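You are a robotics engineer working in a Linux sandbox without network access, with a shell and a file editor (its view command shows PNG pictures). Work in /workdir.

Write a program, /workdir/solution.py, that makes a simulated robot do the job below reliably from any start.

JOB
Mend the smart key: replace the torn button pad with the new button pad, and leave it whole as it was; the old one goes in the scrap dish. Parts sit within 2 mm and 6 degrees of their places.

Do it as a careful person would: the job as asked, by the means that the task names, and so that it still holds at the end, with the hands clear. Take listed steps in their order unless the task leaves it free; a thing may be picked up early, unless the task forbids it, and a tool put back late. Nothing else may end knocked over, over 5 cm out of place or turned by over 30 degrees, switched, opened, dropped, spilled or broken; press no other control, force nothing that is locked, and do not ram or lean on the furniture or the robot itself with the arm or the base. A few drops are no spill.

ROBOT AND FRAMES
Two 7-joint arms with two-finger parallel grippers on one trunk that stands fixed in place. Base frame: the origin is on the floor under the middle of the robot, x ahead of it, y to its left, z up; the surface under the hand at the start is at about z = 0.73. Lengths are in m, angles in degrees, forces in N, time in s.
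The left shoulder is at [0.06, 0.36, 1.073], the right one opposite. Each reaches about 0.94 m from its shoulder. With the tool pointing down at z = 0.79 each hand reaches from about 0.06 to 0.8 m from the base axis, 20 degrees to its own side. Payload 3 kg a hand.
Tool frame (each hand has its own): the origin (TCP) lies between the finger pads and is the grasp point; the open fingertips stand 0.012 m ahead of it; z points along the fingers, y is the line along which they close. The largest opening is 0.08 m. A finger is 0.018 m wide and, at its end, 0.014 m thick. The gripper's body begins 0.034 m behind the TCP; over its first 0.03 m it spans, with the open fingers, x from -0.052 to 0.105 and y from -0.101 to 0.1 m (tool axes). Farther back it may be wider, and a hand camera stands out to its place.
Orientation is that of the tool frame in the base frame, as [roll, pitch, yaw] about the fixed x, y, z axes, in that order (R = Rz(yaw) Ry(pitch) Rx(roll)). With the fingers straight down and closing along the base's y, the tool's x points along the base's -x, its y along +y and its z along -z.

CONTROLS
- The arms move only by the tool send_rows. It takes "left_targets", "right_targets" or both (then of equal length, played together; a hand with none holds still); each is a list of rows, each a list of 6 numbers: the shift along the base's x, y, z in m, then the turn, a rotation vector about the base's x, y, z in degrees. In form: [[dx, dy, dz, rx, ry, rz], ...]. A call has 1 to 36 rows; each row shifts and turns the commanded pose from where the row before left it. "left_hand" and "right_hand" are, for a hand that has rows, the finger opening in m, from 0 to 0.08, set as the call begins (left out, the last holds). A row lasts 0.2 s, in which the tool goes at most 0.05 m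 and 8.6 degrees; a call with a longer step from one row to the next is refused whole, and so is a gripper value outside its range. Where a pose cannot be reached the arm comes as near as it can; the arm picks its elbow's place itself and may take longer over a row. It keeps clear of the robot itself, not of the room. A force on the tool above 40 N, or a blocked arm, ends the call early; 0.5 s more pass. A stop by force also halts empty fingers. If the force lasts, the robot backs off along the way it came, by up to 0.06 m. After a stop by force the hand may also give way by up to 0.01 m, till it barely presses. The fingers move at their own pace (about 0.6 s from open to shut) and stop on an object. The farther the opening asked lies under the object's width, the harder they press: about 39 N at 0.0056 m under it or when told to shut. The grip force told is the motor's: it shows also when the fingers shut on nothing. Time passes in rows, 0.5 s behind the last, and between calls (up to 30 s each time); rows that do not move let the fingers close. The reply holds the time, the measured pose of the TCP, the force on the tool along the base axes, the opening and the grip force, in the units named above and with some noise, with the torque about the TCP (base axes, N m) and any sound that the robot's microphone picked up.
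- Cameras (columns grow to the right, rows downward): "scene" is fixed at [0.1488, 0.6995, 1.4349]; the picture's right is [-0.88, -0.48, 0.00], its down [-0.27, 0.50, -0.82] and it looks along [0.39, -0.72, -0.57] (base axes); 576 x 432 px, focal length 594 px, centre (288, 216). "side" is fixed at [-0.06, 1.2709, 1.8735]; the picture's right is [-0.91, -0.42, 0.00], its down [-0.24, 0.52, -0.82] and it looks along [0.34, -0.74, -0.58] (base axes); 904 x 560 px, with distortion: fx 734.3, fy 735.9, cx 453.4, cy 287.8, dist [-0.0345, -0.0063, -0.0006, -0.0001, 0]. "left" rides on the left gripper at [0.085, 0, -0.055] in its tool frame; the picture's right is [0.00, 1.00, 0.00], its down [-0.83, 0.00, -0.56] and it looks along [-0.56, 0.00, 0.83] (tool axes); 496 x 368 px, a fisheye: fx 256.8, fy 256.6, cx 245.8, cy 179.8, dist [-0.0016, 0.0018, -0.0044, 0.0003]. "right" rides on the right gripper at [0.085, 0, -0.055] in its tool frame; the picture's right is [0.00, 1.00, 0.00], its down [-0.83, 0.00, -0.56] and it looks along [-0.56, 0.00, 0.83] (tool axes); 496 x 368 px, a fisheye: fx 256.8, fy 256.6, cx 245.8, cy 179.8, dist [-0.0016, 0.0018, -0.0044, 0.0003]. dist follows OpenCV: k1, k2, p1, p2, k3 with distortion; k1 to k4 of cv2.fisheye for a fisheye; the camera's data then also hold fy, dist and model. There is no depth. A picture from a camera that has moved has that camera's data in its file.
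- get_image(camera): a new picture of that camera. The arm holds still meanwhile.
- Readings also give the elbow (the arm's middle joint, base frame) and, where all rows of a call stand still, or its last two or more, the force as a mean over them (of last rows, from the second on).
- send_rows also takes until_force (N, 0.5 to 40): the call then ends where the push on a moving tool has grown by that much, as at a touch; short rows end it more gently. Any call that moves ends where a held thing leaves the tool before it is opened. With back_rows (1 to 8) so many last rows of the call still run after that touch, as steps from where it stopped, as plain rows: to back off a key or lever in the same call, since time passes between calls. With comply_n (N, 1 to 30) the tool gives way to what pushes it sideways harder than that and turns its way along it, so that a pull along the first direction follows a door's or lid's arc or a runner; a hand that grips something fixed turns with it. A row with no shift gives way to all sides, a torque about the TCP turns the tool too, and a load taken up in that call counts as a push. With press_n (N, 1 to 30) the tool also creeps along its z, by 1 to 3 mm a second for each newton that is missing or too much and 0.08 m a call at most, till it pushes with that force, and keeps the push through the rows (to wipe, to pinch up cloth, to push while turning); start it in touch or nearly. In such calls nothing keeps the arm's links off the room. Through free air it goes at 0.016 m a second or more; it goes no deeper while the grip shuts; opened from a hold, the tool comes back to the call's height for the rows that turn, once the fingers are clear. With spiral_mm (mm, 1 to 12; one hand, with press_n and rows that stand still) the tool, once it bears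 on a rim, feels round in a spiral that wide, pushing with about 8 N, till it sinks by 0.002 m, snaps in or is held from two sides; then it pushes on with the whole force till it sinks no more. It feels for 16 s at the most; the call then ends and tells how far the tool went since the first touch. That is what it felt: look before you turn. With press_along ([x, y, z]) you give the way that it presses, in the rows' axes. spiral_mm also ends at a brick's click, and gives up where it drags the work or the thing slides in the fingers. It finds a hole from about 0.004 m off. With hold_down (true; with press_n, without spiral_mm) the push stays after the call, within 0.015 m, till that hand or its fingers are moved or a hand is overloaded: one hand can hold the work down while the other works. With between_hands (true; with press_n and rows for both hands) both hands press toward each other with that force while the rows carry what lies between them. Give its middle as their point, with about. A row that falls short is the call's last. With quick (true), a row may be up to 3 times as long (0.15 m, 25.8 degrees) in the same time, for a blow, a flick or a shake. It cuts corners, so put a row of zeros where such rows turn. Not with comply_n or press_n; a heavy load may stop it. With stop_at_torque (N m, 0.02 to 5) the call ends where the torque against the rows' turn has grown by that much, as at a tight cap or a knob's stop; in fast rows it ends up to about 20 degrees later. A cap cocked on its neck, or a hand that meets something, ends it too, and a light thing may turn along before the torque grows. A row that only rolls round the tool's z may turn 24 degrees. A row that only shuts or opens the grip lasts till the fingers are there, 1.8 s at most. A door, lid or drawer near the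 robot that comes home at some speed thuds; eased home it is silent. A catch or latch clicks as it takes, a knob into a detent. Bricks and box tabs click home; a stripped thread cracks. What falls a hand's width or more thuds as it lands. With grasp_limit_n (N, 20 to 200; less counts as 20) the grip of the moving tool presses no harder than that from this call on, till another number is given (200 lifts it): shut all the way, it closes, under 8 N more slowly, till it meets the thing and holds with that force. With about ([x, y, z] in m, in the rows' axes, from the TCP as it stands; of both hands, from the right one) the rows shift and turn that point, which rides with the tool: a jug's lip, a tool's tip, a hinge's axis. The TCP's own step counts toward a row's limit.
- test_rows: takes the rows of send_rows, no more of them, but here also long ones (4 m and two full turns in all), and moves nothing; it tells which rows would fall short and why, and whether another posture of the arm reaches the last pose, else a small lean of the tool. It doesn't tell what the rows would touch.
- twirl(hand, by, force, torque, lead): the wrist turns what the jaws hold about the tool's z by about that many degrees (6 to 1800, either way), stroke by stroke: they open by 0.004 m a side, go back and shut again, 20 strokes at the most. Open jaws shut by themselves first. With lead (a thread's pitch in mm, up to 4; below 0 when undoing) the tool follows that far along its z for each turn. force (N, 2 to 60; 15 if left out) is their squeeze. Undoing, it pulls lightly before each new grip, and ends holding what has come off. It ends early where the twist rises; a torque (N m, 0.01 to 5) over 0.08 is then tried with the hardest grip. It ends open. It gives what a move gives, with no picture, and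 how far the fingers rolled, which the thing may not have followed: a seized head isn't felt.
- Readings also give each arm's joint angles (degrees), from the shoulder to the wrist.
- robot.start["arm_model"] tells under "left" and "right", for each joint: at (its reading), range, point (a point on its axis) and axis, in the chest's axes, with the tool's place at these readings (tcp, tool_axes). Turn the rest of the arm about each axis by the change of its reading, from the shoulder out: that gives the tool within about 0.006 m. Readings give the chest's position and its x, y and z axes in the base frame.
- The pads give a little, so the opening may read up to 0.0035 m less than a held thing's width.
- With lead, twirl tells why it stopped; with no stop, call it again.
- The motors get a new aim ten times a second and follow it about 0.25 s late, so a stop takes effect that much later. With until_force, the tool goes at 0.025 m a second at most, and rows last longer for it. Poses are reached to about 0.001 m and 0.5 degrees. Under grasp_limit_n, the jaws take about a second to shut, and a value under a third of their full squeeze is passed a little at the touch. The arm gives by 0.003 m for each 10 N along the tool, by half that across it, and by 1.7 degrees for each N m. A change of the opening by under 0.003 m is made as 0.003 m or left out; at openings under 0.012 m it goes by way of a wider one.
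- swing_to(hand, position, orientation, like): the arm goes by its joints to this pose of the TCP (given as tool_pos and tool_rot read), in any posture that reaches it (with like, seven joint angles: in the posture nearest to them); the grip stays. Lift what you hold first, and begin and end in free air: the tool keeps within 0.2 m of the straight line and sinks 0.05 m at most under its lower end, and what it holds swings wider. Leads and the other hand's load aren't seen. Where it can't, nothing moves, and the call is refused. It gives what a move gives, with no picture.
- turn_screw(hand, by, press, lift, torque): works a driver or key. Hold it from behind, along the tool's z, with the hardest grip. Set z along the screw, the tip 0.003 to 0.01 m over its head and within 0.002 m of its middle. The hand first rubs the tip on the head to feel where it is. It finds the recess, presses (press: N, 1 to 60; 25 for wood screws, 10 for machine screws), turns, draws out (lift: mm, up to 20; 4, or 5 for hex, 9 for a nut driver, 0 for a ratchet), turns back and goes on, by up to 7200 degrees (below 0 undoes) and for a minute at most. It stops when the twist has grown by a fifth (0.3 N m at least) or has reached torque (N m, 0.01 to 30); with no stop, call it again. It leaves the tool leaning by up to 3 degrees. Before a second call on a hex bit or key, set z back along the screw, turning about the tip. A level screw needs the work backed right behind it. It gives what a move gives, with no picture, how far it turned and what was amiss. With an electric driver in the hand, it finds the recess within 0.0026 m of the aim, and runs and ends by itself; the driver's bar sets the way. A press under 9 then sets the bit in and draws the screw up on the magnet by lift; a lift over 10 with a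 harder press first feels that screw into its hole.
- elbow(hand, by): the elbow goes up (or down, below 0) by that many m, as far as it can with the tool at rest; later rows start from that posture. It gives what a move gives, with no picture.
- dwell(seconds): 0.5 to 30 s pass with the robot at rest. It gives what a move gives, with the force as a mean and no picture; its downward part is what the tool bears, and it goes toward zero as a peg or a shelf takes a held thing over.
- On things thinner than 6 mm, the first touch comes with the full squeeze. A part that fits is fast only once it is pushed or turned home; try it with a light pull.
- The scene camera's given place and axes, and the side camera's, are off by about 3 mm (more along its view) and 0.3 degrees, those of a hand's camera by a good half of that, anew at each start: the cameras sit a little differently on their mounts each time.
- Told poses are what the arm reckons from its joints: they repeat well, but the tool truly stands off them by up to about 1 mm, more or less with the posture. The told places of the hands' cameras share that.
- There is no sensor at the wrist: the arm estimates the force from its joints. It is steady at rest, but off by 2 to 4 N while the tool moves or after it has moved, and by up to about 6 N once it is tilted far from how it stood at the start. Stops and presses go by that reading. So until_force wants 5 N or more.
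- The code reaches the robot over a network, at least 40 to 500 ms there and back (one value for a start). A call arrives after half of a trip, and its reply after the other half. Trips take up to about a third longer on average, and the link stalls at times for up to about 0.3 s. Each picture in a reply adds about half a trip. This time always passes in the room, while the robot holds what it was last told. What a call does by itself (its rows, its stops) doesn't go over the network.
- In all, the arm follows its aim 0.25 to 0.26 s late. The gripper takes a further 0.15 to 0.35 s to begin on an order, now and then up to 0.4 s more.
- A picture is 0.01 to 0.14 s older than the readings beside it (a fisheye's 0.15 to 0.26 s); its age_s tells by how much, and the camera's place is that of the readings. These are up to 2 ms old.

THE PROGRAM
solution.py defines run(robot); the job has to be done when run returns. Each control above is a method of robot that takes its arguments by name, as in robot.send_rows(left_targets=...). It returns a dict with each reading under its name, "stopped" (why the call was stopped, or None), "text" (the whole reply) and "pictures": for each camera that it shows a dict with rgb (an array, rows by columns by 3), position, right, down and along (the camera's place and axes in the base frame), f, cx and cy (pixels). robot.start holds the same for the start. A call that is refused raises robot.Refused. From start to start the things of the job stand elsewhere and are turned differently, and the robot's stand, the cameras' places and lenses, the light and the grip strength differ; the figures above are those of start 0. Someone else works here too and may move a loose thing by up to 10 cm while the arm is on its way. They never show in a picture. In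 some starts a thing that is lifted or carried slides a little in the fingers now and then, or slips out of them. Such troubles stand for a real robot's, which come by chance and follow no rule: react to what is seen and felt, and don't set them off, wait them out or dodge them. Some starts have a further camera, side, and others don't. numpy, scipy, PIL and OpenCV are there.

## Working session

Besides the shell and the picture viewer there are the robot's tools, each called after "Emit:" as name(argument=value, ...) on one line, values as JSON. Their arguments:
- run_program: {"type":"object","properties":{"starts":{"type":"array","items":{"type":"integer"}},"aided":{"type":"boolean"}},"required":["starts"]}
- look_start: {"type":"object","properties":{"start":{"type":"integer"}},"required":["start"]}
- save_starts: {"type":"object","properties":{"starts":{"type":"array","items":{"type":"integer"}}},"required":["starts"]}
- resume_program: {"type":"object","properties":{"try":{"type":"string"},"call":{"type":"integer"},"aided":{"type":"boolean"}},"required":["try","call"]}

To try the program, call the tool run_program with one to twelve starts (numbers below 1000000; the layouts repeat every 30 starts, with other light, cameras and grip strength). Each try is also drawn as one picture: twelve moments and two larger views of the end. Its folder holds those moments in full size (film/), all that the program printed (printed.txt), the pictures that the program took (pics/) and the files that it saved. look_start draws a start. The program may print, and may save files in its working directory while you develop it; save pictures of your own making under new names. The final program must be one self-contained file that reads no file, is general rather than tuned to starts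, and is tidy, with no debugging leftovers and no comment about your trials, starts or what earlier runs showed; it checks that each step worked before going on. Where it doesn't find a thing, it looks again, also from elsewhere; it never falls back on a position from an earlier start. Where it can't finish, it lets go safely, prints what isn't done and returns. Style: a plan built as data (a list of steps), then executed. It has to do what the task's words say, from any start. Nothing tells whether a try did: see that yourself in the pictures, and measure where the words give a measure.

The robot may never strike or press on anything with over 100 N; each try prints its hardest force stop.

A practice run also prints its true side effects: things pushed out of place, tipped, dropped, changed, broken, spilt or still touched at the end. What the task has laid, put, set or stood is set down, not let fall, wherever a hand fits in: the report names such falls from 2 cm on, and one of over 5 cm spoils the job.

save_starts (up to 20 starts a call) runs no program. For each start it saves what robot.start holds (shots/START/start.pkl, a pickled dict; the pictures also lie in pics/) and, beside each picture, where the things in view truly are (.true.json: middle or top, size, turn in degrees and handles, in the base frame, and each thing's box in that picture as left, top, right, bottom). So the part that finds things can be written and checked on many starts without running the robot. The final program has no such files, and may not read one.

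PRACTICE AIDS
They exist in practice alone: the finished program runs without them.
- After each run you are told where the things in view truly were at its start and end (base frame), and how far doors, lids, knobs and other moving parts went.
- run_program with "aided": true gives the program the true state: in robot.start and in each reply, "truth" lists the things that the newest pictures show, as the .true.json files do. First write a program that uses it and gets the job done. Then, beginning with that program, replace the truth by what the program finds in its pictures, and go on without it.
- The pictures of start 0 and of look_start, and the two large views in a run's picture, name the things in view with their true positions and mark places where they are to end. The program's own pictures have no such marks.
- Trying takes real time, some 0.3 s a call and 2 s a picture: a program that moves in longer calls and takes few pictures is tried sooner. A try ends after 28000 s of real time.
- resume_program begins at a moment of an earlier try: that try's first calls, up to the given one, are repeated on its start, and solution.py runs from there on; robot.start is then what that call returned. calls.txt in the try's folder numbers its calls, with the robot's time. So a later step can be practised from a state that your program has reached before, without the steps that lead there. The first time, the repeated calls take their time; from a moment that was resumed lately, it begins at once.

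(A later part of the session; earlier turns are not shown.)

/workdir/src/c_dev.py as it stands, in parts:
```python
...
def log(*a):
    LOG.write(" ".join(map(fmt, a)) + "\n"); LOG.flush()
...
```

```bash
cd /workdir && cat build.sh brace.sh drop.sh dg.sh lg.sh ed.py; ls; ls src; wc -l src/*.py; cat src/c_dev.py; cat src/x_vmax.py; cat src/x_badpull.py
```

```text
#!/bin/bash
# build.sh dev|final
cd /workdir
if [ "$1" = final ]; then cat src/a_vision.py src/b_motion.py | grep -v '#DEV$' > solution.py; else cat src/a_vision.py src/b_motion.py src/c_dev.py > solution.py; fi
python3 -m py_compile solution.py && wc -l solution.py
#!/bin/bash
cd /workdir; ./build.sh dev && python3 - "$1" <<'P'
import sys
open('/workdir/solution.py','a').write(open('/workdir/src/x_vmax.py').read().replace('VARIANTS_HERE',sys.argv[1]))
P
python3 -m py_compile solution.py
#!/bin/bash
cd /workdir; ./build.sh dev && sed "s/DROPS_HERE/$1/" src/x_drop.py >> solution.py
#!/bin/bash
# digest: dg.sh RUN [pattern]
for d in $(ls -d /workdir/runs/$1_start* | sort -t t -k4 -n); do echo "--- $(basename $d)"; grep -E "${2:-^(!!|search|leaning)}" $d/log.txt | cut -c1-${3:-170}; done
#!/bin/bash
# lg.sh RUNDIR [from-pattern] : log without the motion lines
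sed -n "/${2:-== find the key}/,\$p" /workdir/runs/$1/log.txt | grep -vE "^      #|^spot|^   #[0-9]+ pic (right|left) t[0-9]+$" | cut -c1-${3:-160}
class Ed:
    def __init__(s,p): s.p=p; s.s=open(p).read()
    def rep(s,a,b,n=1):
        assert s.s.count(a)>=1,a
        assert n==0 or s.s.count(a)==n,(a,s.s.count(a))
        s.s=s.s.replace(a,b); s.save()
    def between(s,a,b,new):
        i=s.s.index(a); j=s.s.index(b,i); s.s=s.s[:i]+new+s.s[j:]; s.save()
    def save(s): open(s.p,'w').write(s.s)
A=Ed('/workdir/src/a_vision.py'); B=Ed('/workdir/src/b_motion.py')
P.pkl
__pycache__
ba.py
ba1.py
brace.sh
bs.py
build.sh
col.py
crop.py
dg.sh
drop.sh
ed.py
final_v7.py
geo.py
lg.sh
lib0.py
main.py
main_seq.py
mont.py
mount0.pkl
old_a_vision_v2.py
old_a_vision_v3.py
old_a_vision_v4.py
old_a_vision_v5.py
old_a_vision_v6.py
old_a_vision_v7.py
old_b_motion_v1.py
old_b_motion_v2.py
old_b_motion_v3.py
old_b_motion_v4.py
old_b_motion_v5.py
old_b_motion_v6.py
old_b_motion_v7.py
pics
runs
shots
solution.py
src
start0
t1.py
t10.py
t11.py
t12.py
t13.py
t14.py
t15.py
t16.py
t2.py
t3.py
t4.py
t5.py
t6.py
t7.py
t8.py
t9.py
tmp_sheet.png
v
vt.py
a_vision.py
b_motion.py
c_dev.py
x_apart.py
x_badpull.py
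x_brace.py
x_drop.py
x_prof.py
x_pull.py
x_retry.py
x_short.py
x_side.py
x_vmax.py
  338 src/a_vision.py
  820 src/b_motion.py
   47 src/c_dev.py
    5 src/x_apart.py
   23 src/x_badpull.py
   65 src/x_brace.py
   39 src/x_drop.py
   12 src/x_prof.py
   28 src/x_pull.py
   11 src/x_retry.py
    2 src/x_short.py
   14 src/x_side.py
   78 src/x_vmax.py
 1482 total


import pickle, time
np.set_printoptions(precision=2, suppress=True, linewidth=200)
LOG = open("log.txt", "w")
def fmt(a):
    if isinstance(a, Fit): return fmt(a.pose) + "@%.2f" % a.support + (" " + a.shape.stance if a.shape and a.shape.stance != "face up" else "")
    if isinstance(a, np.ndarray) and a.shape == (4, 4):
        return str(np.r_[a[:3, 3], heading(a), as_six(inv(level(a)) @ a)[3:5]].round(1).tolist())
    if isinstance(a, np.ndarray): return str(a.round(2).tolist())
    if isinstance(a, (float, np.floating)): return "%.2f" % a
    if isinstance(a, list): return "[" + " ".join(map(fmt, a)) + "]"
    return str(a)
def log(*a):
    LOG.write(" ".join(map(fmt, a)) + "\n"); LOG.flush()
class spy:
    def __init__(s, robot):
        s.robot, s.n, s.seen = robot, 0, {}
        s.start = robot.start
        s.Refused = robot.Refused
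        s.last = {k: v for k, v in robot.start.items() if k not in ("pictures", "arm_model")}
    def __getattr__(s, name):
        def call(**k):
            r = getattr(s.robot, name)(**k); s.n += 1
            s.last.update({a: b for a, b in r.items() if a != "pictures"})
            if name == "get_image":
                c = k["camera"]; p = dict(r["pictures"][c])
                pickle.dump({"pic": p, "read": s.last, "side": c}, open("p%03d.pkl" % s.n, "wb"))
                out = []
                for t in r.get("truth", []):
                    n = t["name"].replace("smart key ", "").replace("button ", "")
                    if any(w in n for w in ("cover", "shell", "pad", "board", "carrier", "cell", "dish")) and "centre" in t:
                        v = [round(1000 * x) for x in t["centre"]] + [round(t.get("yaw", 0)), t.get("tilt", 0)]
                        if n not in s.seen or np.abs(np.subtract(v, s.seen[n])).max() > 1: out.append("%s%s" % (n, v)); s.seen[n] = v
                log("   #%d pic %s t%.0f" % (s.n, c, s.last["time"]), *out)
            elif name == "send_rows":
                h = "left" if "left_targets" in k else "right"; L = s.last
                st = (r["stopped"] or "")
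                st = "TOUCH" if "force on the tool changed" in st else st
                log("      #%d %s n%d" % (s.n, h[0], len(k[h + "_targets"])), 1000 * np.array(L[h + "_tool_pos"]), "F", L[h + "_ft_force"], "g %.1f/%.0f" % (1000 * L[h + "_finger_gap"], L[h + "_grip_force"]), st, r.get("heard", ""))
            else:
                log("      #%d" % s.n, name, r["text"][:300].replace("\n", " | "))
            return r
        return call
def post_mortem(job):
    job.work.look()
    job.work.robot.get_image(camera="scene")

def brace_exp(self):
    work, aide = self.work, self.aide
    key = self.home("key")
    R = key[:3, :3]
    loc = lambda f: f @ R
    first = True
    for P in VARIANTS:
        ahead, high, lean = P.get("grasp", (8.5, 4.5, 27))
        grasp = key @ shift(ahead, 0, high) @ turn(y=-lean) @ DOWN
        global PINCH
        PINCH = P.get("pinch", (58.5, -6, 35))
        try:
            if first:
                work.travel(shift(z=140) @ grasp, opening=52)
                work.take_posture(PULLING)
                work.move(shift(z=35) @ grasp)
                work.settle(grasp, within=0.4)
                self.pinch_loop()
                first = False
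            else:
                aide.move(self.pinch_pose(15))
                work.settle(grasp, within=0.4)
                aide.settle(self.pinch_pose(), within=0.4)
                aide.grip(0)
            wi, ai = work.force, aide.force
            log("X poses", as_six(inv(grasp) @ work.pose).round(1), as_six(inv(self.pinch_pose()) @ aide.pose).round(1), wi, ai, aide.gap)
            aide.push(R @ P["push"])
            for c in P.get("close", [(0, 200)]):
                work.grip(*c); log("X close", c, work.gap, loc(work.force - wi), self.latched)
            popped = not self.latched
            z0, trace, stop, peak = work.pose[2, 3], [], "", 0
            braced = loc(aide.force - ai)
            try:
                for k in range(22):
                    f = loc(work.force - wi)
                    step = np.array([0, 0, P.get("step", 1.2)])
                    if "null" in P: step[:2] = np.clip((f[:2] - P["null"]) / 4, -1.5, 1.5)
                    work.push(R @ step)
                    f = loc(work.force - wi)
                    trace.append("(%.1f %s %s)" % (work.pose[2, 3] - z0, f.round(0).astype(int).tolist(), loc(aide.force - ai).round(0).astype(int).tolist()) + "" * 0 + ("L" if self.latched else "u"))
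                    peak = max(peak, -f[2])
                    if work.pose[2, 3] - z0 > 4 or peak > 26: break
            except Trouble as t:
                stop = "STOP " + str(t)[:40]
            free = not self.latched
            log("X", P["name"], "FREE" if free else "FAIL", "peak %.0f" % peak, "sq" * popped, braced.round(0), stop, *trace[-P.get('tr', 3):])
            if free:
                aide.relax(ai)
                work.move(shift(z=4) @ grasp, pace=3)
                work.feel(shift(z=-8) @ grasp, force=18)
                work.relax(wi)
                work.grip(52)
            else:
                aide.relax(ai)
                work.move(grasp, pace=3)
                work.relax(wi)
                work.grip(52)
                aide.relax(ai)
            aide.grip(36)
            if not self.latched or work.pose[2, 3] > grasp[2, 3] + 1.5: raise Trouble("reset")
        except Trouble as t:
            log("X reset", t)
            for _ in range(3):
                with suppress(Trouble):
                    work.grip(52); self.free_loop(); break
            work.rise(self.clear)
            if not self.latched: self.press_cover()
            if not self.is_seated("key"): self.seat("key")
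            first = True
VARIANTS = VARIANTS_HERE
PLAN = PLAN[:4] + [("exp", brace_exp)]
TRIES = 1

def pinch_pose(self, back=0):
    pinch = self.home("key") @ shift(PINCH[0], 0, PINCH[1]) @ turn(y=PINCH[2]) @ turn(z=180) @ DOWN
    return shift(z=0.4 * back) @ pinch @ shift(z=-back)
Job.pinch_pose = pinch_pose


_pull_cover = Job.pull_cover
BAD = [1]
def pull_cover(self):
    if not BAD:
        return _pull_cover(self)
    BAD.pop()
    self.find_room("cover")
    self.is_seated("key")
    self.shell = level(self.places["key"], self.shell[2, 3])
    self.places["cover"] = self.home("cover")
    grasp = self.home("cover") @ shift(16, 0, 2.5) @ turn(y=-30) @ DOWN
    self.work.travel(shift(z=35) @ grasp, self.clear, opening=COVER.size[1] + PARTS["cover"].slack)
    self.work.settle(grasp, within=0.4)
    try:
        self.pinch_loop()
        self.pull_braced()
    finally:
        self.free_loop()
    self.check_grip()
PLAN[4] = (PLAN[4][0], pull_cover)
del PLAN[6:]
```

```bash
cd /workdir && sed -n 315,492p src/b_motion.py
```

```text
        """The shell has a little play in its holder: see where it stands now."""
        found = fit(view, shape.edges, self.shell, (0.8, 0.8, 0.4, 0.2, 0.2, 1))
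        log("shell", shape.name, found)  #DEV
        if found.support > SURE:
            self.shell = level(found.pose, self.shell[2, 3])
        return found.support > SEEN

    def is_seated(self, name):
        """Whether a part lies in its seat, going by the best of up to three looks."""
        part, fits = PARTS[name], []
        for ahead in AHEADS:
            view = self.look_over(self.shell, ahead)
            if part.in_hand is not COVER:
                self.follow_shell(view, SHELL)
            fits.append(detect(view, part.shape, self.home(name), (10, 10), LYING, 10))
            found = best_of(fits)
            off = as_six(inv(self.home(name)) @ found.pose)
            log("seated", name, fits[-1], off)  #DEV
            if found.support > SEEN:
                self.places[part.shape.name] = found.pose
                if norm(off[:2]) < 1.8 and abs(off[2]) < part.play + 0.3 and norm(off[3:]) < 3.5:
                    return True
        return False

    def under_carrier(self):
        """What shows through the carrier's window: the chip of the "board", the "mat", or neither.

        Where green shows around the carrier, the board is not square under it, so it is neither.
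        """
        carrier = self.locate(CARRIER)
        window, plate = (np.median(self.view.flatten(carrier @ shift(x), half, 0.5)[0], axis=(0, 1))
                         for x, half in ((19, (6, 6)), (33, (2, 10))))
        red, blue = np.subtract(chroma(window), chroma(plate))
        around, _ = self.view.flatten(carrier, (50, 28), 1)
        log("under", window[1] / plate[1], blue - red, tinted(around, BOARD.tint).sum())  #DEV
        if 0.22 < window[1] / plate[1] < 0.8 and blue - red < 0.6 and tinted(around, BOARD.tint).sum() < 40:
            return "board" if blue - red < 0.2 and carrier[2, 3] > self.table + 3.3 else "mat"
        return None

    def check_hold(self):
        """See how the part lies in the fingers now; tells whether it has slid."""
        shape, view = self.held.in_hand, self.work.look()
        expected = view.tool @ self.hold
        firm = detect(view, shape, expected, (8, 2), (2, 0.5, 0.2, 0.3, 0.4, 1), 0)
        planes = [expected @ shift(z=z) @ turn(y=y)
                  for y, z in product((0, -12, 12), (0, -3, -6)) if -z < self.held.bite[1]]
        loose = best_of(detect(view, shape, plane, (12, 2), (4, 1, 3, 1, 6, 1.5), 0) for plane in planes)
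        slid = as_six(inv(expected) @ loose.pose)
        log("hold", shape.name, "firm", as_six(inv(expected) @ firm.pose), firm.support, "loose", slid, loose.support)  #DEV
        sank = abs(slid[2]) > 1.2 or abs(slid[4]) > 1.8
        found = loose if sank and loose.support > firm.support else firm
        if found.support < SEEN - 0.1:
            raise Trouble(f"the {self.held.shape.name} cannot be made out in the fingers")
        self.hold = inv(view.tool) @ found.pose
        return norm(found.pose[:3, 3] - expected[:3, 3]) > 1

    # handling

    def is_held_square(self):
        off = as_six(DOWN @ self.hold)
        return abs(off[0]) < 6 and norm(off[3:]) < 6

    def is_gripping(self):
        return self.held is not None and abs(self.work.gap - self.width) < 3

    def check_grip(self):
        if not self.is_gripping():
            raise Trouble(f"the {self.held.shape.name} has left the fingers")

    def close_on(self, part, pose, width):
        arm = self.work
        arm.grip(0, part.squeeze)
        if not -4.5 < arm.gap - width < 2.5:
            raise Trouble(f"the fingers have not caught the {part.shape.name}")
        self.held, self.width, self.hold = part, arm.gap, inv(arm.pose) @ pose
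        self.hold[1, 3] = 0

    def grasps(self, part, pose):
        """Ways to take a part, best first: a frame on its top, and its width in that frame."""
        length, width, _ = part.shape.size
        to_shell = apply(inv(pose), self.shell[:3, 3])[:2]
        for x in (to_shell[0] if 2 < norm(to_shell) < 15 else 0, 0.3 * length, -0.3 * length):
            yield pose @ shift(x), width
        if length < 78:
            yield pose @ turn(z=90 * np.sign(wrap(45 - heading(pose)))), length

    def pick(self, name):
        self.find_room(name)
        found = self.sight(PARTS[name].shape)
        part, pose, arm = replace(PARTS[name], shape=found.shape), found.pose, self.work
        stray = tilt(pose) > 5 or part.shape.stance == "on edge"
        for grasp, width in self.grasps(part, pose):
            roll = stray * np.degrees(np.arcsin(grasp[2, 1]))
            lean = np.clip(roll, -LEAN, LEAN)
            on_top = level(grasp) @ turn(x=lean) @ shift(z=TIP) @ DOWN
            above, drop = on_top @ shift(z=-3), np.radians(abs(roll - lean)) * width / 2
            least, most = np.add(part.bite, (drop, drop + 2 * stray))
            if grasp[2, 3] > self.shell[2, 3] + 2.2:
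                most = np.clip(grasp[2, 3] - self.shell[2, 3], least + 0.6, most)
            opening = width + part.slack + 3 * stray
            arm.travel(shift(z=self.clear - above[2, 3]) @ above, self.clear, opening=opening)
            if not arm.feel(above, force=8, pace=5) and arm.pose[2, 3] < above[2, 3] + 1.5:
                arm.settle(above, within=0.5)
                arm.feel(on_top @ shift(z=most))
            log("bite", name, (inv(on_top) @ arm.pose)[:3, 3], least)  #DEV
            if (inv(on_top) @ arm.pose)[2, 3] > least:
                self.close_on(part, pose, width)
                return
        raise Trouble(f"the fingers do not get down beside the {name}")

    def fetch(self, name):
        """Take a part square and face up in the fingers, righting it on the mat first if need be."""
        for _ in range(5):
            self.pick(name)
            if self.held.shape.stance == "on edge":
                self.set_down(self.spot @ turn(x=LEAN))
            elif not self.is_held_square():
                self.set_down(self.spot)
            elif self.held.shape.stance == "face down":
                self.turn_over()
            else:
                return
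        raise Trouble(f"the {name} cannot be taken square")

    def turn_over(self):
        """Pass the held pad to the other hand, which takes it by its ends and lays it on the mat."""
        work, aide, part = self.work, self.aide, self.held
        length, _, thickness = part.shape.size
        work.travel(MEETING @ DOWN, pace=20)
        work.move(MEETING @ turn(x=90 * aide.sign) @ DOWN)
        self.check_grip()
        face = work.pose @ self.hold @ turn(x=180) @ shift(z=thickness)
        taking = face @ turn(z=-90 * aide.sign) @ shift(z=TIP - 6) @ DOWN
        laying = shift(*self.spot[:3, 3]) @ shift(z=TIP) @ DOWN
        try:
            aide.move(taking @ shift(z=-60), opening=length + 14)
            aide.settle(taking, within=0.6)
            aide.grip(0, part.squeeze)
            log("handover", aide.gap, as_six(inv(taking) @ aide.pose), aide.force, work.force)  #DEV
            if abs(aide.gap - length) > 5:
                raise Trouble(f"the {aide.side} hand has not caught the {part.shape.name}")
            self.held, self.places[part.shape.name] = None, self.spot @ shift(z=thickness)
            work.grip(work.gap + 10)
            work.move(work.pose @ shift(z=-60))
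            self.stand_by(work)
            aide.move(shift(z=120) @ laying, pace=20)
            aide.move(shift(z=15) @ laying, pace=15)
            aide.feel(shift(z=-3) @ laying)
        finally:
            aide.grip(length + 8)
            aide.move(aide.pose @ shift(z=-60))
            self.stand_by(aide)

    def route(self, start, goal):
        """Poses that lead a part lengthwise out to the mat, across, and lengthwise in to its goal.

        That keeps it in the open, and it does not roll over an edge if it slips.
        """
        (x0, y0, _), (x1, y1, _) = (apply(inv(self.shell), pose[:3, 3]) for pose in (start, goal))
        corners = (max(x0, LANE), y0), (max(x1, LANE), y1), (x1, y1)
        return [self.shell @ shift(*corner) @ inv(level(start)) @ start for corner in corners]

    def carry(self, goal):
        """Take the held part to a pose, just high enough to pass over the shell."""
        part, arm = self.held, self.work
        hand = goal @ inv(self.hold)
        distance = norm((hand - arm.pose)[:2, 3])
        hanging = max(TIP, *(tool[2, 3] - apply(tool @ self.hold, part.shape.corners)[:, 2].min()
                             for tool in (arm.pose, hand)))
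        over = self.shell[2, 3] + part.entry + 4 + hanging if distance > 8 else 0
        arm.rise(over, pace=5)
        for pose in self.route(arm.pose @ self.hold, goal) if distance > 40 else ():
            self.check_grip()
            corner = arm.reachable(pose @ inv(self.hold))
            if norm((corner - arm.pose)[:2, 3]) > 10:
                arm.travel(shift(z=max(over, arm.pose[2, 3]) - corner[2, 3]) @ corner, pace=15)
        arm.travel(hand, over, pace=15)
        self.check_grip()
```

```bash
cd /workdir && cat src/a_vision.py
```

```text
"""Mend the smart key: swap its torn button pad for the new one and close it again.

Lengths are in mm and angles in degrees. A pose is a 4 x 4 matrix in the base frame. The frame of
a part has its origin in the middle of its top face, x along it toward the key's loop and z up.
"""
from contextlib import suppress
from dataclasses import dataclass, replace
from itertools import chain, product

import cv2
import numpy as np
from numpy.linalg import inv, norm
from scipy.ndimage import gaussian_filter1d
from scipy.spatial.transform import Rotation


# ------------------------------------------------------------------------------------------ poses

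def shift(x=0.0, y=0.0, z=0.0):
    pose = np.eye(4)
    pose[:3, 3] = x, y, z
    return pose


def turn(x=0.0, y=0.0, z=0.0):
    pose = np.eye(4)
    pose[:3, :3] = Rotation.from_rotvec([x, y, z], degrees=True).as_matrix()
    return pose


def offset(six):
    return shift(*six[:3]) @ turn(*six[3:])


def as_six(pose):
    return np.r_[pose[:3, 3], Rotation.from_matrix(pose[:3, :3]).as_rotvec(degrees=True)]


def apply(pose, points):
    return points @ pose[:3, :3].T + pose[:3, 3]


def heading(pose):
    return np.degrees(np.arctan2(pose[1, 0], pose[0, 0]))


def tilt(pose):
    return np.degrees(np.arccos(np.clip(pose[2, 2], -1, 1)))


def wrap(angle, period=360):
    return (angle + period / 2) % period - period / 2


def level(pose, z=None):
    """The pose laid flat, at height z if one is given."""
    return shift(pose[0, 3], pose[1, 3], pose[2, 3] if z is None else z) @ turn(z=heading(pose))


def unit(vectors):
    return vectors / (norm(vectors, axis=-1, keepdims=True) + 1e-9)


DOWN = turn(y=180)  # the tool over a part: fingers across it, camera behind it
MOUNT = shift(85, 0, -55) @ turn(y=-34.27) @ turn(z=90)  # a hand's camera in its tool frame


# ----------------------------------------------------------------------------------------- shapes

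LIGHTER, DARKER, ANY = (1, 1, 1), (-1, -1, -1), (0, 0, 0)  # steps of colour across an edge
LESS_RED, LESS_GREEN, LESS_BLUE, GREENER = (-1, 1, 0), (1, -2, 1), (1, 0, -1), (-1, 2, -1)


def outline(length, width, radius, outward, x=0.0, z=0.0, near=np.nan, far=0.0, pitch=2.5):
    """Edge samples of a rounded rectangle: rows of x, y, far z, near z, direction, colour step.

    `near` and `far` tell how far above z the edge shows on the side that faces the camera and on
    the other; NaN is an edge that cannot be trusted. `outward` is how the colour changes there.
    """
    a, b = length / 2 - radius, width / 2 - radius

    def spread(size):
        count = int(round(size / pitch))
        return (np.arange(count) + 0.5) / max(count, 1)

    quarter = [(a * t, b + radius, 0, 1) for t in spread(a)]
    quarter += [(a + radius, b * t, 1, 0) for t in spread(b)]
    quarter += [(a + radius * np.cos(t), b + radius * np.sin(t), np.cos(t), np.sin(t))
                for t in spread(radius * np.pi / 2) * np.pi / 2]
    return np.array([(x + i * px, j * py, z + far, z + near, j * ny, -i * nx, 0, *outward)
                     for px, py, nx, ny in quarter for i in (1, -1) for j in (1, -1)])


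def finger_edges(gap):
    """Edge samples of the two dark finger pads, in the tool frame."""
    rows = []
    for side in (1, -1):
        for start, end in np.array(FINGER_PAD) + (0, gap / 2, 0):
            start, end = (start, end) if side > 0 else (end * (1, -1, 1), start * (1, -1, 1))
            for x, y, z in np.linspace(start, end, int(norm(end - start))):
                rows.append((x, y, z, z, *unit(end - start), *LIGHTER))
    return np.array(rows)


@dataclass(frozen=True, eq=False)
class Shape:
    name: str
    edges: np.ndarray
    size: tuple  # length, width, height
    tint: tuple  # bounds of log(red / green) and of log(blue / green) on the top face
    period: int = 180  # the turn after which it looks the same
    stance: str = "face up"
    others: tuple = ()  # its shapes in the other stances that a fall may leave it in

    @property
    def corners(self):
        length, width, height = self.size
        return np.array([*product((-length / 2, length / 2), (-width / 2, width / 2), (0, -height))])


def pad(name, tint, outward, near):
    """The shape of a button pad: its face has three dark dots, its back has none."""
    face = np.vstack([outline(56, 28.1, 4.3, outward, near=near), DOTS])
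    back, edge = outline(56, 28.1, 4.3, outward, near=-3.9), outline(55, 4.2, 2, outward, near=-27.5)
    return Shape(name, face, (56, 28, 6.5), tint,
                 others=(Shape(name, back, (56, 28, 4), tint, stance="face down"),
                         Shape(name, edge, (56, 6, 28), tint, stance="on edge")))


FINGER_PAD = (((9.1, 2, 9.2), (9.1, 8, 9.2)), ((9.1, 9.15, 7.7), (9.1, 9.25, -4.1)),
              ((7.1, 7.85, -6.1), (-7.1, 7.85, -6.1)), ((-9.1, 7, -5.35), (-9.1, 2, -5.35)))
NEUTRAL = (-0.2, 0.3, -0.3, 0.2)
DOTS = np.vstack([outline(4.7, 4.7, 2.35, LIGHTER, x=x, near=0, pitch=1.3) for x in (-17, 0, 17)])
HOLES = np.vstack([outline(11, 18, 2.7, DARKER, x=x, z=-7.5, near=0, far=-1.9) for x in (-17, 0, 17)])
WINDOW = outline(19, 19, 0.5, LIGHTER, x=19, near=0)
CONTACT = outline(12.1, 12.1, 6.05, GREENER, x=-14, near=0, pitch=1.5)
CHIP = outline(16, 16, 0.5, ANY, x=19, z=2.4, near=0, pitch=2)
RIM = np.array([row for row in outline(84, 41.7, 12.1, LIGHTER) if abs(row[0]) > 17])
LOOP = np.vstack([[row for row in outline(40, 26, 4, ANY, x=35, z=-9) if row[0] > 45],
                  outline(5, 13, 2, ANY, x=49, z=-9, near=0, pitch=1.5)])

KEY = Shape("key", outline(84, 41.9, 12.4, ANY), (84, 42, 19), NEUTRAL)
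COVER = Shape("cover", outline(84, 41.9, 12.4, ANY, near=-8.6), (84, 42, 16), NEUTRAL)
SHELL = Shape("shell", RIM, (84, 42, 10), (-9, 9, -9, 9))
EMPTY_SHELL = replace(SHELL, name="empty shell", edges=np.vstack([RIM, HOLES]))
CARRIER = Shape("carrier", np.vstack([outline(77, 35.2, 8.7, DARKER, near=-2.1), WINDOW]),
                (77, 35, 2.1), NEUTRAL, 360)
STACK = replace(CARRIER, size=(77, 35, 4))  # the carrier with the board under it
BOARD = Shape("board", np.vstack([outline(77, 35, 8.7, LESS_GREEN, near=-1.7), CONTACT, CHIP]),
              (77, 35, 1.7), (-2, -0.4, -1, -0.15), 360)
OLD_PAD = pad("torn pad", (0.0, 0.35, -0.9, -0.28), ANY, near=np.nan)
NEW_PAD = pad("new pad", (-1.2, -0.18, 0.22, 1.2), LESS_BLUE, near=-3.9)
SQUEEZED_OLD_PAD = replace(OLD_PAD, edges=np.vstack([outline(56, 27.3, 4.3, ANY, near=-3.9), DOTS]))
SQUEEZED_NEW_PAD = replace(NEW_PAD, edges=np.vstack([outline(56, 27.3, 4.3, LESS_BLUE, near=-3.9), DOTS]))
DISH = Shape("scrap dish", outline(97.3, 67.3, 8, LESS_RED, near=-19.5, pitch=3),
             (100, 70, 20), (0.5, 3, -2, 0.1))


# ----------------------------------------------------------------------------------------- seeing

class View:
    """A picture of a hand's camera, with the state of that hand."""

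    def __init__(self, picture, tool, gap, mount):
        self.rgb = picture["rgb"].astype(np.float32)
        self.focal = np.array([picture["f"], picture.get("fy", picture["f"])])
        self.centre = np.array([picture["cx"], picture["cy"]])
        self.lens = np.r_[np.asarray(picture["dist"])[::-1], 1]
        self.tool, self.gap = tool, gap
        self.camera = tool @ mount
        self.eye = self.camera[:3, 3]

    def pixels(self, points):
        local = (points - self.eye) @ self.camera[:3, :3]
        angle = np.arctan2(norm(local[..., :2], axis=-1), local[..., 2])
        radius = angle * np.polyval(self.lens, np.minimum(angle, 1.3) ** 2)
        return self.centre + self.focal * unit(local[..., :2]) * radius[..., None]

    def sample(self, pixels):
        return cv2.remap(self.rgb, pixels.astype(np.float32), None, cv2.INTER_LINEAR,
                         borderMode=cv2.BORDER_REPLICATE)

    def shows(self, points):
        """Which points are in the picture and not behind the hand."""
        pixels = self.pixels(points)
        shown = np.all((pixels > 4) & (pixels < np.array(self.rgb.shape[1::-1]) - 5), axis=-1)
        shown &= norm(pixels - self.centre, axis=-1) < 255
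        eye = apply(inv(self.tool), self.eye)
        rays = apply(inv(self.tool), points) - eye
        for x in (10, 0, -10):
            share = (x - eye[0]) / np.minimum(rays[..., 0], -1e-6)
            side = np.abs(eye[1] + share * rays[..., 1]) - self.gap / 2
            depth = eye[2] + share * rays[..., 2]
            flare = np.maximum(-3 - depth, 0)
            finger = (side > -1.5) & (side < 17 + 1.3 * flare) & (depth < 14)
            shown &= ~((share < 1) & (finger | (depth < -24 - 0.4 * x)))
        return shown

    def flatten(self, plane, half, step):
        """The picture as it falls on the xy-plane of a pose, and which of it can be seen."""
        xs, ys = (step * np.arange(-int(h / step), int(h / step) + 1) for h in half)
        points = apply(plane, np.stack(np.broadcast_arrays(xs, ys[:, None], 0.0), axis=-1))
        return self.sample(self.pixels(points)), self.shows(points)

    def find_edges(self, edges, pose, reach, on_hand=False):
        """Look for each edge sample within `reach` pixels of where the pose puts it."""
        eye = apply(inv(pose), self.eye)
        near = (eye[1] - edges[:, 1]) * edges[:, 4] > (eye[0] - edges[:, 0]) * edges[:, 5]
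        points = np.c_[edges[:, :2], np.where(near, edges[:, 3], edges[:, 2])]
        usable = np.isfinite(points[:, 2])
        if not on_hand:
            usable &= self.shows(apply(pose, np.nan_to_num(points)))
        points, edges = points[usable], edges[usable]
        if not len(points):
            return points, np.zeros((0, 2)), np.zeros((0, 2)), np.zeros(0)
        at = self.pixels(apply(pose, points))
        along = unit(self.pixels(apply(pose, points + 0.1 * edges[:, 4:7])) - at)
        across = along[:, ::-1] * (1, -1)
        steps = np.arange(-reach - 2, reach + 2.1, 0.25)
        line = at[:, None] + steps[:, None] * across[:, None]
        profile = sum(self.sample(line + k * along[:, None]) for k in (-1, 0, 1)) / 3
        slope = 4 * gaussian_filter1d(profile, 2.5, axis=1, order=1)
        strength = norm(slope, axis=2) * (np.einsum("nsc,nc->ns", slope, edges[:, 7:]) >= 0)
        left, mid, right = strength[:, :-2], strength[:, 1:-1], strength[:, 2:]
        peaks = (mid > left) & (mid >= right) & (np.abs(steps[1:-1]) <= reach)
        merit = peaks * mid / (1 + (steps[1:-1] / reach) ** 2)
        best = np.arange(len(points)), merit.argmax(axis=1)
        fine = (left - right)[best] / np.minimum(2 * (left - 2 * mid + right)[best], -1e-6)
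        found = at + across * (steps[1:-1][best[1]] + 0.25 * np.clip(fine, -1, 1))[:, None]
        contrast = (peaks * mid)[best] / (profile.mean(axis=(1, 2)) + 30)
        return points, found, across, contrast ** 2 / (contrast ** 2 + 0.04 ** 2)


def chroma(rgb):
    logs = np.log(rgb + 4)
    return logs[..., 0] - logs[..., 1], logs[..., 2] - logs[..., 1]


def tinted(rgb, tint):
    red, blue = chroma(rgb)
    return (tint[0] < red) & (red < tint[1]) & (tint[2] < blue) & (blue < tint[3])


@dataclass
class Fit:
    pose: np.ndarray
    support: float  # the share of the edges in sight that the picture bears out
    shape: Shape = None


def best_of(fits, count=None):
    """The best supported fit, or so many of the best."""
    ranked = sorted(fits, key=lambda found: -found.support)
    return ranked[:count] if count else (ranked + [Fit(np.eye(4), 0.0)])[0]


def candidates(view, shape, plane, half, swing=180, count=3):
    """Rough fits of a shape in a plane, within `half` of its origin and `swing` of its heading."""
    step = max(0.7, norm(view.eye - plane[:3, 3]) / view.focal[0])
    border = int(np.hypot(*shape.size[:2]) / 2 / step) + 2
    flat, shown = view.flatten(plane, np.add(half, border * step), step)
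    flat = cv2.GaussianBlur(flat, (0, 0), 0.8)
    gx, gy = (cv2.Sobel(np.log(flat + 30), -1, i, 1 - i, scale=1 / 8) for i in (1, 0))
    field = np.dstack([np.sum(gx * gx - gy * gy, axis=2), np.sum(2 * gx * gy, axis=2)])
    field *= (shown / (np.sum(gx * gx + gy * gy, axis=2) + 0.03 ** 2))[..., None]
    colour = np.where(shown, tinted(flat, shape.tint), 0.5).astype(np.float32)
    edges = shape.edges[np.abs(shape.edges[:, 2]) < 5]
    swing = min(swing, shape.period / 2)
    yaws = np.linspace(-swing, swing, 1 + 2 * int(swing * border / 130 + 0.99))
    scores = []
    for yaw in yaws:
        spin = turn(z=yaw)[:2, :2]
        cells = np.round(edges[:, :2] @ spin.T / step).astype(int) + border
        tx, ty = spin @ edges[:, 4:6].T
        stamp = np.zeros((2 * border + 1, 2 * border + 1, 2), np.float32)
        np.add.at(stamp, (cells[:, 1], cells[:, 0]), np.c_[ty * ty - tx * tx, -2 * tx * ty] / len(edges))
        face = cv2.fillConvexPoly(np.zeros(stamp.shape[:2], np.float32), cv2.convexHull(cells), 1)
        share = cv2.matchTemplate(colour, face / face.sum(), cv2.TM_CCORR)
        scores.append(cv2.matchTemplate(field, stamp, cv2.TM_CCORR) * np.clip(3 * share - 1.2, 0, 1))
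    scores, fits = np.array(scores), []
    while len(fits) < count and scores.max() > 0.08:
        k, row, col = np.unravel_index(scores.argmax(), scores.shape)
        x, y = step * (col - scores.shape[2] // 2), step * (row - scores.shape[1] // 2)
        fits.append(Fit(plane @ shift(x, y) @ turn(z=yaws[k]), scores.max(), shape))
        scores[np.abs(wrap(yaws - yaws[k], shape.period)) < 20,
               max(row - 4, 0):row + 5, max(col - 4, 0):col + 5] = 0
    return fits


def fit(view, edges, start, spread, prior=None, on_hand=False):
    """Fit a pose to the edges in a view, beginning at `start`.

    `spread` is how far the six numbers of the pose may be expected to lie from `prior`.
    """
    prior = start if prior is None else prior
    x, stiffness = as_six(inv(prior) @ start), np.power(spread, -2.0)

    def misses(x):
        return np.sum((view.pixels(apply(prior @ offset(x), points)) - found) * across, axis=1)

    for reach in (5, 4, 3, 2, 1.5, 1.5):
        points, found, across, trust = view.find_edges(edges, prior @ offset(x), reach, on_hand)
        miss, move = misses(x), np.zeros(6)
        slopes = np.transpose([(misses(x + d) - miss) / 0.01 for d in 0.01 * np.eye(6)])
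        for _ in range(6):
            weighted = slopes.T * trust / (1 + ((miss + slopes @ move) / (0.35 * reach)) ** 2)
            move = np.linalg.solve(weighted @ slopes + np.diag(stiffness), -weighted @ miss - stiffness * x)
        x = x + move
    agreed = np.sum(trust * (np.abs(misses(x)) < 0.8))
    return Fit(prior @ offset(x), agreed / max(len(trust), 0.5 * np.isfinite(edges[:, 2]).sum()))


def true_mount(picture, gap):
    """Where the camera really sits on the hand, from where it sees the fingers."""
    view, origin = View(picture, np.eye(4), gap, MOUNT), shift(*MOUNT[:3, 3])
    edges = finger_edges(gap)
    edges[:, :4] -= MOUNT[[0, 1, 2, 2], 3]
    best = best_of(fit(view, edges, shift(*start) @ origin, (2, 2, 2, 0.17, 0.17, 0.17), origin, True)
                   for start in product((-4, -2, 0, 2, 4), (-2, 0, 2), (-3, 0, 3)))
    return Fit(origin @ inv(best.pose) @ MOUNT, best.support)


def refine(view, rough, spread):
    return replace(fit(view, rough.shape.edges, rough.pose, spread), shape=rough.shape)


def detect(view, shape, plane, half, spread, swing=180):
    """The best fit of a shape near a plane; its support is zero if nothing is like it."""
    return best_of(refine(view, rough, spread) for rough in candidates(view, shape, plane, half, swing))


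def detect_leaning(view, shape, near):
    """The best fit of a shape at any slant, about the line of sight through a pose."""
    sight, slants = unit(near[:3, 3] - view.eye), (-45, -30, -15, 0, 15, 30, 45)
    planes = [shift(*depth * sight) @ level(near) @ turn(x=roll, y=pitch)
              for depth, roll, pitch in product((-12, 0, 12), slants, slants) if np.hypot(roll, pitch) < 50]
    rough = [found for plane in planes for found in candidates(view, shape, plane, (14, 14), 22, 1)]
    return best_of(refine(view, found, (5, 5, 6, 8, 8, 5)) for found in best_of(rough, 12))
```

```bash
cd /workdir && ./build.sh final && cmp solution.py final_v7.py && echo same; ./dg.sh 069 '^X (poses|close|reset|[a-zA-Z0-9_]+ (FREE|FAIL))' 330
```

```text
1130 solution.py
same
--- 069_start62
X poses [-0.1, 0.0, 0.1, -0.1, -0.2, 0.1] [-0.3, 0.1, 0.2, -0.1, 0.1, 0.1] [-0.4, -0.2, 1.2] [1.8, -1.1, 0.6] 24.80
X close (0, 200) 41.40 [-0.4, -1.1, 2.3] False
X first FREE peak 15 sq [20.0, 9.0, 12.0]  (0.2 [4, -5, -3] [20, 9, 12])L (0.1 [-2, -1, -6] [20, 9, 12])L (0.2 [-1, 1, -12] [20, 9, 12])L (0.4 [-1, 1, -15] [20, 10, 13])L (8.0 [1, 0, -2] [20, 9, 12])u
X reset reset
--- 069_start63
X poses [-0.5, 0.0, 0.1, -0.2, 0.1, 0.0] [0.0, -0.4, 0.1, 0.6, 0.0, 0.1] [0.9, 1.5, -0.8] [0.5, -0.9, 1.8] 25.10
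X close (0, 200) 41.60 [0.1, 0.5, 0.6] False
X first FREE peak 16 sq [22.0, 6.0, 12.0]  (0.1 [1, -2, -3] [22, 6, 12])L (0.2 [-3, -1, -10] [22, 6, 12])L (0.3 [1, -3, -12] [22, 6, 13])L (1.4 [-3, 2, -16] [21, 4, 13])L (7.8 [-2, 0, -1] [20, 3, 13])u
--- 069_start67
X poses [0.4, -0.2, -0.1, -0.2, -0.1, -0.2] [0.0, -0.2, -0.0, 0.1, 0.3, -0.2] [-0.2, 1.2, -0.1] [-0.6, -1.0, 1.7] 25.10
X close (0, 200) 41.60 [2.1, -0.81, 2.9] True
X first FREE peak 5  [19.0, 7.0, 10.0]  (0.0 [-2, -1, -3] [19, 7, 11])L (0.0 [-3, 1, -5] [20, 7, 11])L (4.1 [1, 0, 1] [19, 7, 10])u
--- 069_start69
X poses [0.1, -0.2, -0.0, -0.2, 0.3, 0.2] [-0.4, -0.1, -0.1, -0.3, -0.2, 0.1] [2.2, 1.4, -1.4] [0.5, 0.2, 1.1] 25.10
X close (0, 200) 41.60 [-1.1, -0.2, 3.3] True
X first FREE peak 18  [12.0, 6.0, 6.0]  (0.0 [-2, -1, -3] [12, 6, 7])L (0.2 [1, 0, -7] [12, 6, 7])L (0.6 [-3, -1, -13] [13, 7, 8])L (1.8 [0, 0, -14] [13, 7, 10])L (2.6 [-1, 0, -18] [14, 8, 12])L (9.4 [0, 2, 0] [11, 6, 7])u
--- 069_start71
X poses [-0.2, -0.2, -0.0, -0.1, -0.1, -0.2] [-0.1, 0.7, 0.0, 0.5, -0.1, 0.1] [1.4, 1.7, -0.4] [-1.1, 2.0, 0.5] 25.10
X close (0, 200) 41.80 [-0.0, 0.6, 3.2] False
X first FREE peak 18 sq [20.0, 7.0, 11.0]  (0.1 [1, -2, -3] [20, 7, 10])L (0.2 [-2, -1, -7] [20, 7, 11])L (0.5 [-1, 0, -14] [20, 8, 11])L (0.7 [-2, 1, -18] [20, 8, 12])L (7.4 [-1, 1, -1] [20, 7, 11])u
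--- 069_start83
X poses [-0.3, 0.1, 0.3, -0.0, 0.3, -0.4] [-0.6, -0.3, 0.1, -0.1, 0.3, -0.2] [-1.8, 1.8, -0.9] [-4.4, -1.2, -2.7] 25.00
X close (0, 200) 41.60 [0.1, 0.0, 1.7] False
X first FREE peak 18 sq [22.0, 4.0, 13.0]  (0.0 [1, -2, -3] [22, 5, 14])L (0.0 [0, -3, -8] [22, 5, 14])L (0.1 [-2, 0, -13] [22, 5, 14])L (1.4 [0, 1, -18] [21, 5, 14])L (10.6 [-1, 4, 1] [20, 3, 14])u
--- 069_start84
X poses [0.9, -0.5, 0.1, 0.5, 0.0, 0.1] [-0.2, -0.1, 0.2, -0.3, 0.0, -0.1] [1.5, -0.5, -0.9] [-0.1, 1.0, 0.5] 25.10
X close (0, 200) 41.60 [4.6, -0.9, 1.3] True
X first FREE peak 4  [22.0, 11.0, 12.0]  (0.0 [-1, 0, -4] [22, 11, 13])L (2.3 [0, 1, 1] [22, 10, 12])u (3.6 [0, 1, 0] [22, 10, 12])u (5.4 [0, 1, 0] [22, 10, 13])u
--- 069_start90
X poses [-0.2, -0.2, 0.0, 0.0, 0.0, 0.0] [-0.5, 0.3, -0.2, -0.1, 0.1, -0.3] [-2.2, -0.6, -0.2] [3.5, 0.2, 0.1] 24.80
X close (0, 200) 41.40 [0.3, -0.8, 0.0] False
X first FREE peak 16 sq [20.0, 3.0, 11.0]  (0.0 [2, -3, -3] [20, 3, 11])L (0.1 [-2, -2, -10] [21, 4, 12])L (0.3 [-2, 1, -14] [20, 3, 12])L (1.7 [-2, 1, -16] [20, 6, 14])L (8.2 [-1, -1, 0] [20, 5, 14])u
```

```bash
cd /workdir && grep -h "^seated key" runs/0[4-6]*/log.txt | sed 's/.*@/@/' | awk '{print}' | head -150 | cut -c1-70 | column -c 220; ls runs | tail -20
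```

```text
066_start71
066_start84
066_start90
067_start67
067_start84
067_start90
068_start63
068_start67
068_start83
068_start84
068_start87
068_start90
069_start62
069_start63
069_start67
069_start69
069_start71
069_start83
069_start84
069_start90bash: column: command not found
```

```bash
cd /workdir && python3 - <<'P'
import glob,re,numpy as np,collections
rows=collections.defaultdict(list)
for f in sorted(glob.glob('runs/0[4-6]*/log.txt')):
    for l in open(f):
        m=re.match(r'seated (key|cover|stack|new pad|carrier|board) .*@([\d.]+).* (\[[^\]]*\])\s*$',l)
        if m: rows[m[1]].append((f.split('/')[1],float(m[2]),*eval(m[3])))
for k,v in rows.items():
    a=np.array([r[1:] for r in v]); ok=a[:,0]>0.6
    a=a[ok]; t=np.hypot(a[:,4],a[:,5])
    print(k,len(a),'xy',np.percentile(np.hypot(a[:,1],a[:,2]),[50,90,95]).round(2),'z',np.percentile(a[:,3],[5,50,95]).round(2),'tilt',np.percentile(t,[50,80,90,95]).round(2),'yaw',np.percentile(abs(a[:,6]),[50,90,95]).round(2))
for r in rows['key']:
    if np.hypot(r[5],r[6])>0.8 or abs(r[7])>0.8: print(r)
P
```

```text
key 198 xy [0.44 2.31 2.97] z [-0.36  0.07  2.69] tilt [0.21 2.25 2.68 2.83] yaw [0.18 1.25 1.89]
new pad 33 xy [0.38 0.53 0.59] z [-0.43 -0.29  0.03] tilt [0.23 0.31 0.34 0.35] yaw [0.13 0.31 0.41]
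stack 32 xy [0.35 0.49 0.5 ] z [-0.21  0.02  0.26] tilt [0.23 0.35 0.39 0.39] yaw [0.13 0.22 0.37]
cover 33 xy [0.64 1.05 1.08] z [0.82 1.21 1.55] tilt [0.19 0.31 0.36 0.42] yaw [0.14 0.39 0.58]
board 1 xy [0.4 0.4 0.4] z [0.13 0.13 0.13] tilt [0.69 0.69 0.69 0.69] yaw [0.11 0.11 0.11]
carrier 1 xy [0.48 0.48 0.48] z [-0.19 -0.19 -0.19] tilt [0.24 0.24 0.24 0.24] yaw [0.17 0.17 0.17]
('042_start59', 0.74, 0.29, -0.55, 1.34, 0.21, 2.66, 0.67)
('050_start68', 0.96, -0.34, -0.16, -0.0, -0.02, -0.0, 1.66)
('063_start90', 0.97, 0.41, -0.19, -0.06, -0.18, -0.12, -0.93)
('064_start67', 0.96, -0.07, 0.7, -0.04, 0.11, -0.37, -0.98)
('064_start67', 0.94, 0.08, 0.08, -0.09, 0.33, -0.21, 1.35)
('064_start67', 0.94, -0.38, -1.08, -0.22, 0.09, -0.25, -0.92)
('064_start84', 0.94, 0.64, 0.66, -0.27, -0.08, -0.09, 1.07)
('064_start90', 0.97, -0.34, 0.74, -0.16, -0.17, -0.15, -1.12)
('064_start90', 0.97, 0.27, 0.01, -0.05, 0.02, -0.07, 1.54)
('064_start90', 0.98, -0.74, 0.15, -0.19, -0.16, -0.11, -1.65)
('064_start90', 0.97, 0.25, -0.12, 0.01, -0.16, 0.03, 1.76)
('065_start83', 0.95, -0.62, -0.11, -0.13, -0.2, -0.29, -1.26)
('065_start84', 0.97, -1.48, -0.61, 0.11, -0.08, -0.03, -1.62)
('065_start87', 0.79, -0.42, 1.13, 1.42, -0.37, 2.35, -0.32)
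('065_start87', 0.78, -0.42, 1.13, 1.42, -0.37, 2.35, -0.32)
('065_start87', 0.84, -0.2, 1.44, 1.25, -0.35, 2.65, -0.38)
('065_start90', 0.91, 0.29, 0.13, 0.51, -2.26, 0.35, 3.02)
('065_start90', 0.84, 0.29, 0.13, 0.51, -2.26, 0.35, 3.02)
('065_start90', 0.86, 0.29, 0.13, 0.51, -2.26, 0.35, 3.02)
('065_start90', 0.92, -0.17, -0.03, 0.64, -2.23, 0.45, 2.69)
('065_start90', 0.86, -0.17, -0.03, 0.64, -2.23, 0.45, 2.69)
('065_start90', 0.85, -0.17, -0.03, 0.64, -2.23, 0.45, 2.69)
('065_start90', 0.92, 1.11, 0.38, 0.82, -2.16, 0.49, 2.37)
('065_start90', 0.99, -3.68, -3.05, 2.72, -1.44, 2.57, 3.64)
('065_start90', 0.98, -3.68, -3.05, 2.72, -1.44, 2.57, 3.64)
('065_start90', 0.98, -3.68, -3.05, 2.72, -1.44, 2.57, 3.64)
('066_start71', 0.99, -1.44, 0.53, 2.54, -0.1, 2.83, 0.44)
('066_start71', 0.98, -1.44, 0.53, 2.54, -0.1, 2.83, 0.44)
('066_start71', 0.94, -1.44, 0.53, 2.54, -0.1, 2.83, 0.44)
('066_start71', 0.96, -0.97, -0.68, 2.44, -0.2, 2.71, -0.41)
('066_start71', 0.99, -0.94, -0.55, 2.34, -0.09, 2.98, -0.44)
('066_start71', 0.93, -0.94, -0.55, 2.34, -0.09, 2.98, -0.44)
('066_start71', 0.94, -1.98, 0.12, 2.57, 0.04, 2.85, 0.08)
('066_start71', 0.99, -1.79, -0.15, 2.6, -0.09, 3.04, 0.22)
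('066_start71', 0.94, -1.79, -0.15, 2.6, -0.09, 3.04, 0.22)
('066_start84', 0.91, -2.93, -0.39, 2.63, -0.14, 2.56, 0.9)
('066_start84', 0.95, -2.73, -0.4, 2.77, -0.2, 2.78, 0.93)
('066_start84', 0.84, -2.73, -0.4, 2.77, -0.2, 2.78, 0.93)
('066_start84', 0.97, -2.93, 0.84, 2.69, -0.12, 2.3, 0.26)
('066_start84', 0.98, -2.74, 0.84, 2.6, -0.06, 2.59, 0.22)
('066_start84', 0.92, -2.74, 0.84, 2.6, -0.06, 2.59, 0.22)
('066_start90', 0.96, -2.51, 0.39, 2.65, 0.0, 2.6, -0.13)
('066_start90', 0.99, -2.61, 0.2, 2.58, -0.07, 2.6, -0.11)
('066_start90', 0.95, -2.61, 0.2, 2.58, -0.07, 2.6, -0.11)
('066_start90', 0.96, -3.32, 0.67, 2.75, -0.04, 2.68, 0.16)
('066_start90', 0.98, -2.98, 0.6, 2.58, -0.04, 2.8, 0.15)
('066_start90', 0.97, -2.98, 0.6, 2.58, -0.04, 2.8, 0.15)
('066_start90', 0.87, -4.13, -1.11, 2.69, -1.87, 1.97, -1.21)
('066_start90', 0.91, -3.78, -1.16, 2.96, -2.67, 2.16, -1.25)
('066_start90', 0.77, -3.78, -1.16, 2.96, -2.67, 2.16, -1.25)
('067_start84', 0.95, -0.48, -0.22, -0.39, -0.11, -0.08, -1.04)
('067_start84', 0.94, -0.48, -0.26, -0.17, 0.02, -0.09, -1.06)
('067_start90', 0.98, -0.67, 0.28, 0.18, -0.32, -0.1, -0.85)
('067_start90', 0.98, -0.68, 0.1, -0.03, -0.09, 0.01, -0.84)
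('068_start83', 0.97, -2.54, 0.48, 2.61, -0.14, 2.27, -0.37)
('068_start83', 0.99, -2.23, 0.59, 2.97, -0.09, 2.66, -0.35)
('068_start83', 0.95, -2.23, 0.59, 2.97, -0.09, 2.66, -0.35)
('068_start84', 0.95, -0.5, 0.11, -0.03, -0.19, 0.08, -1.52)
('068_start84', 0.97, -0.33, 0.25, -0.08, -0.18, 0.15, -1.81)
```

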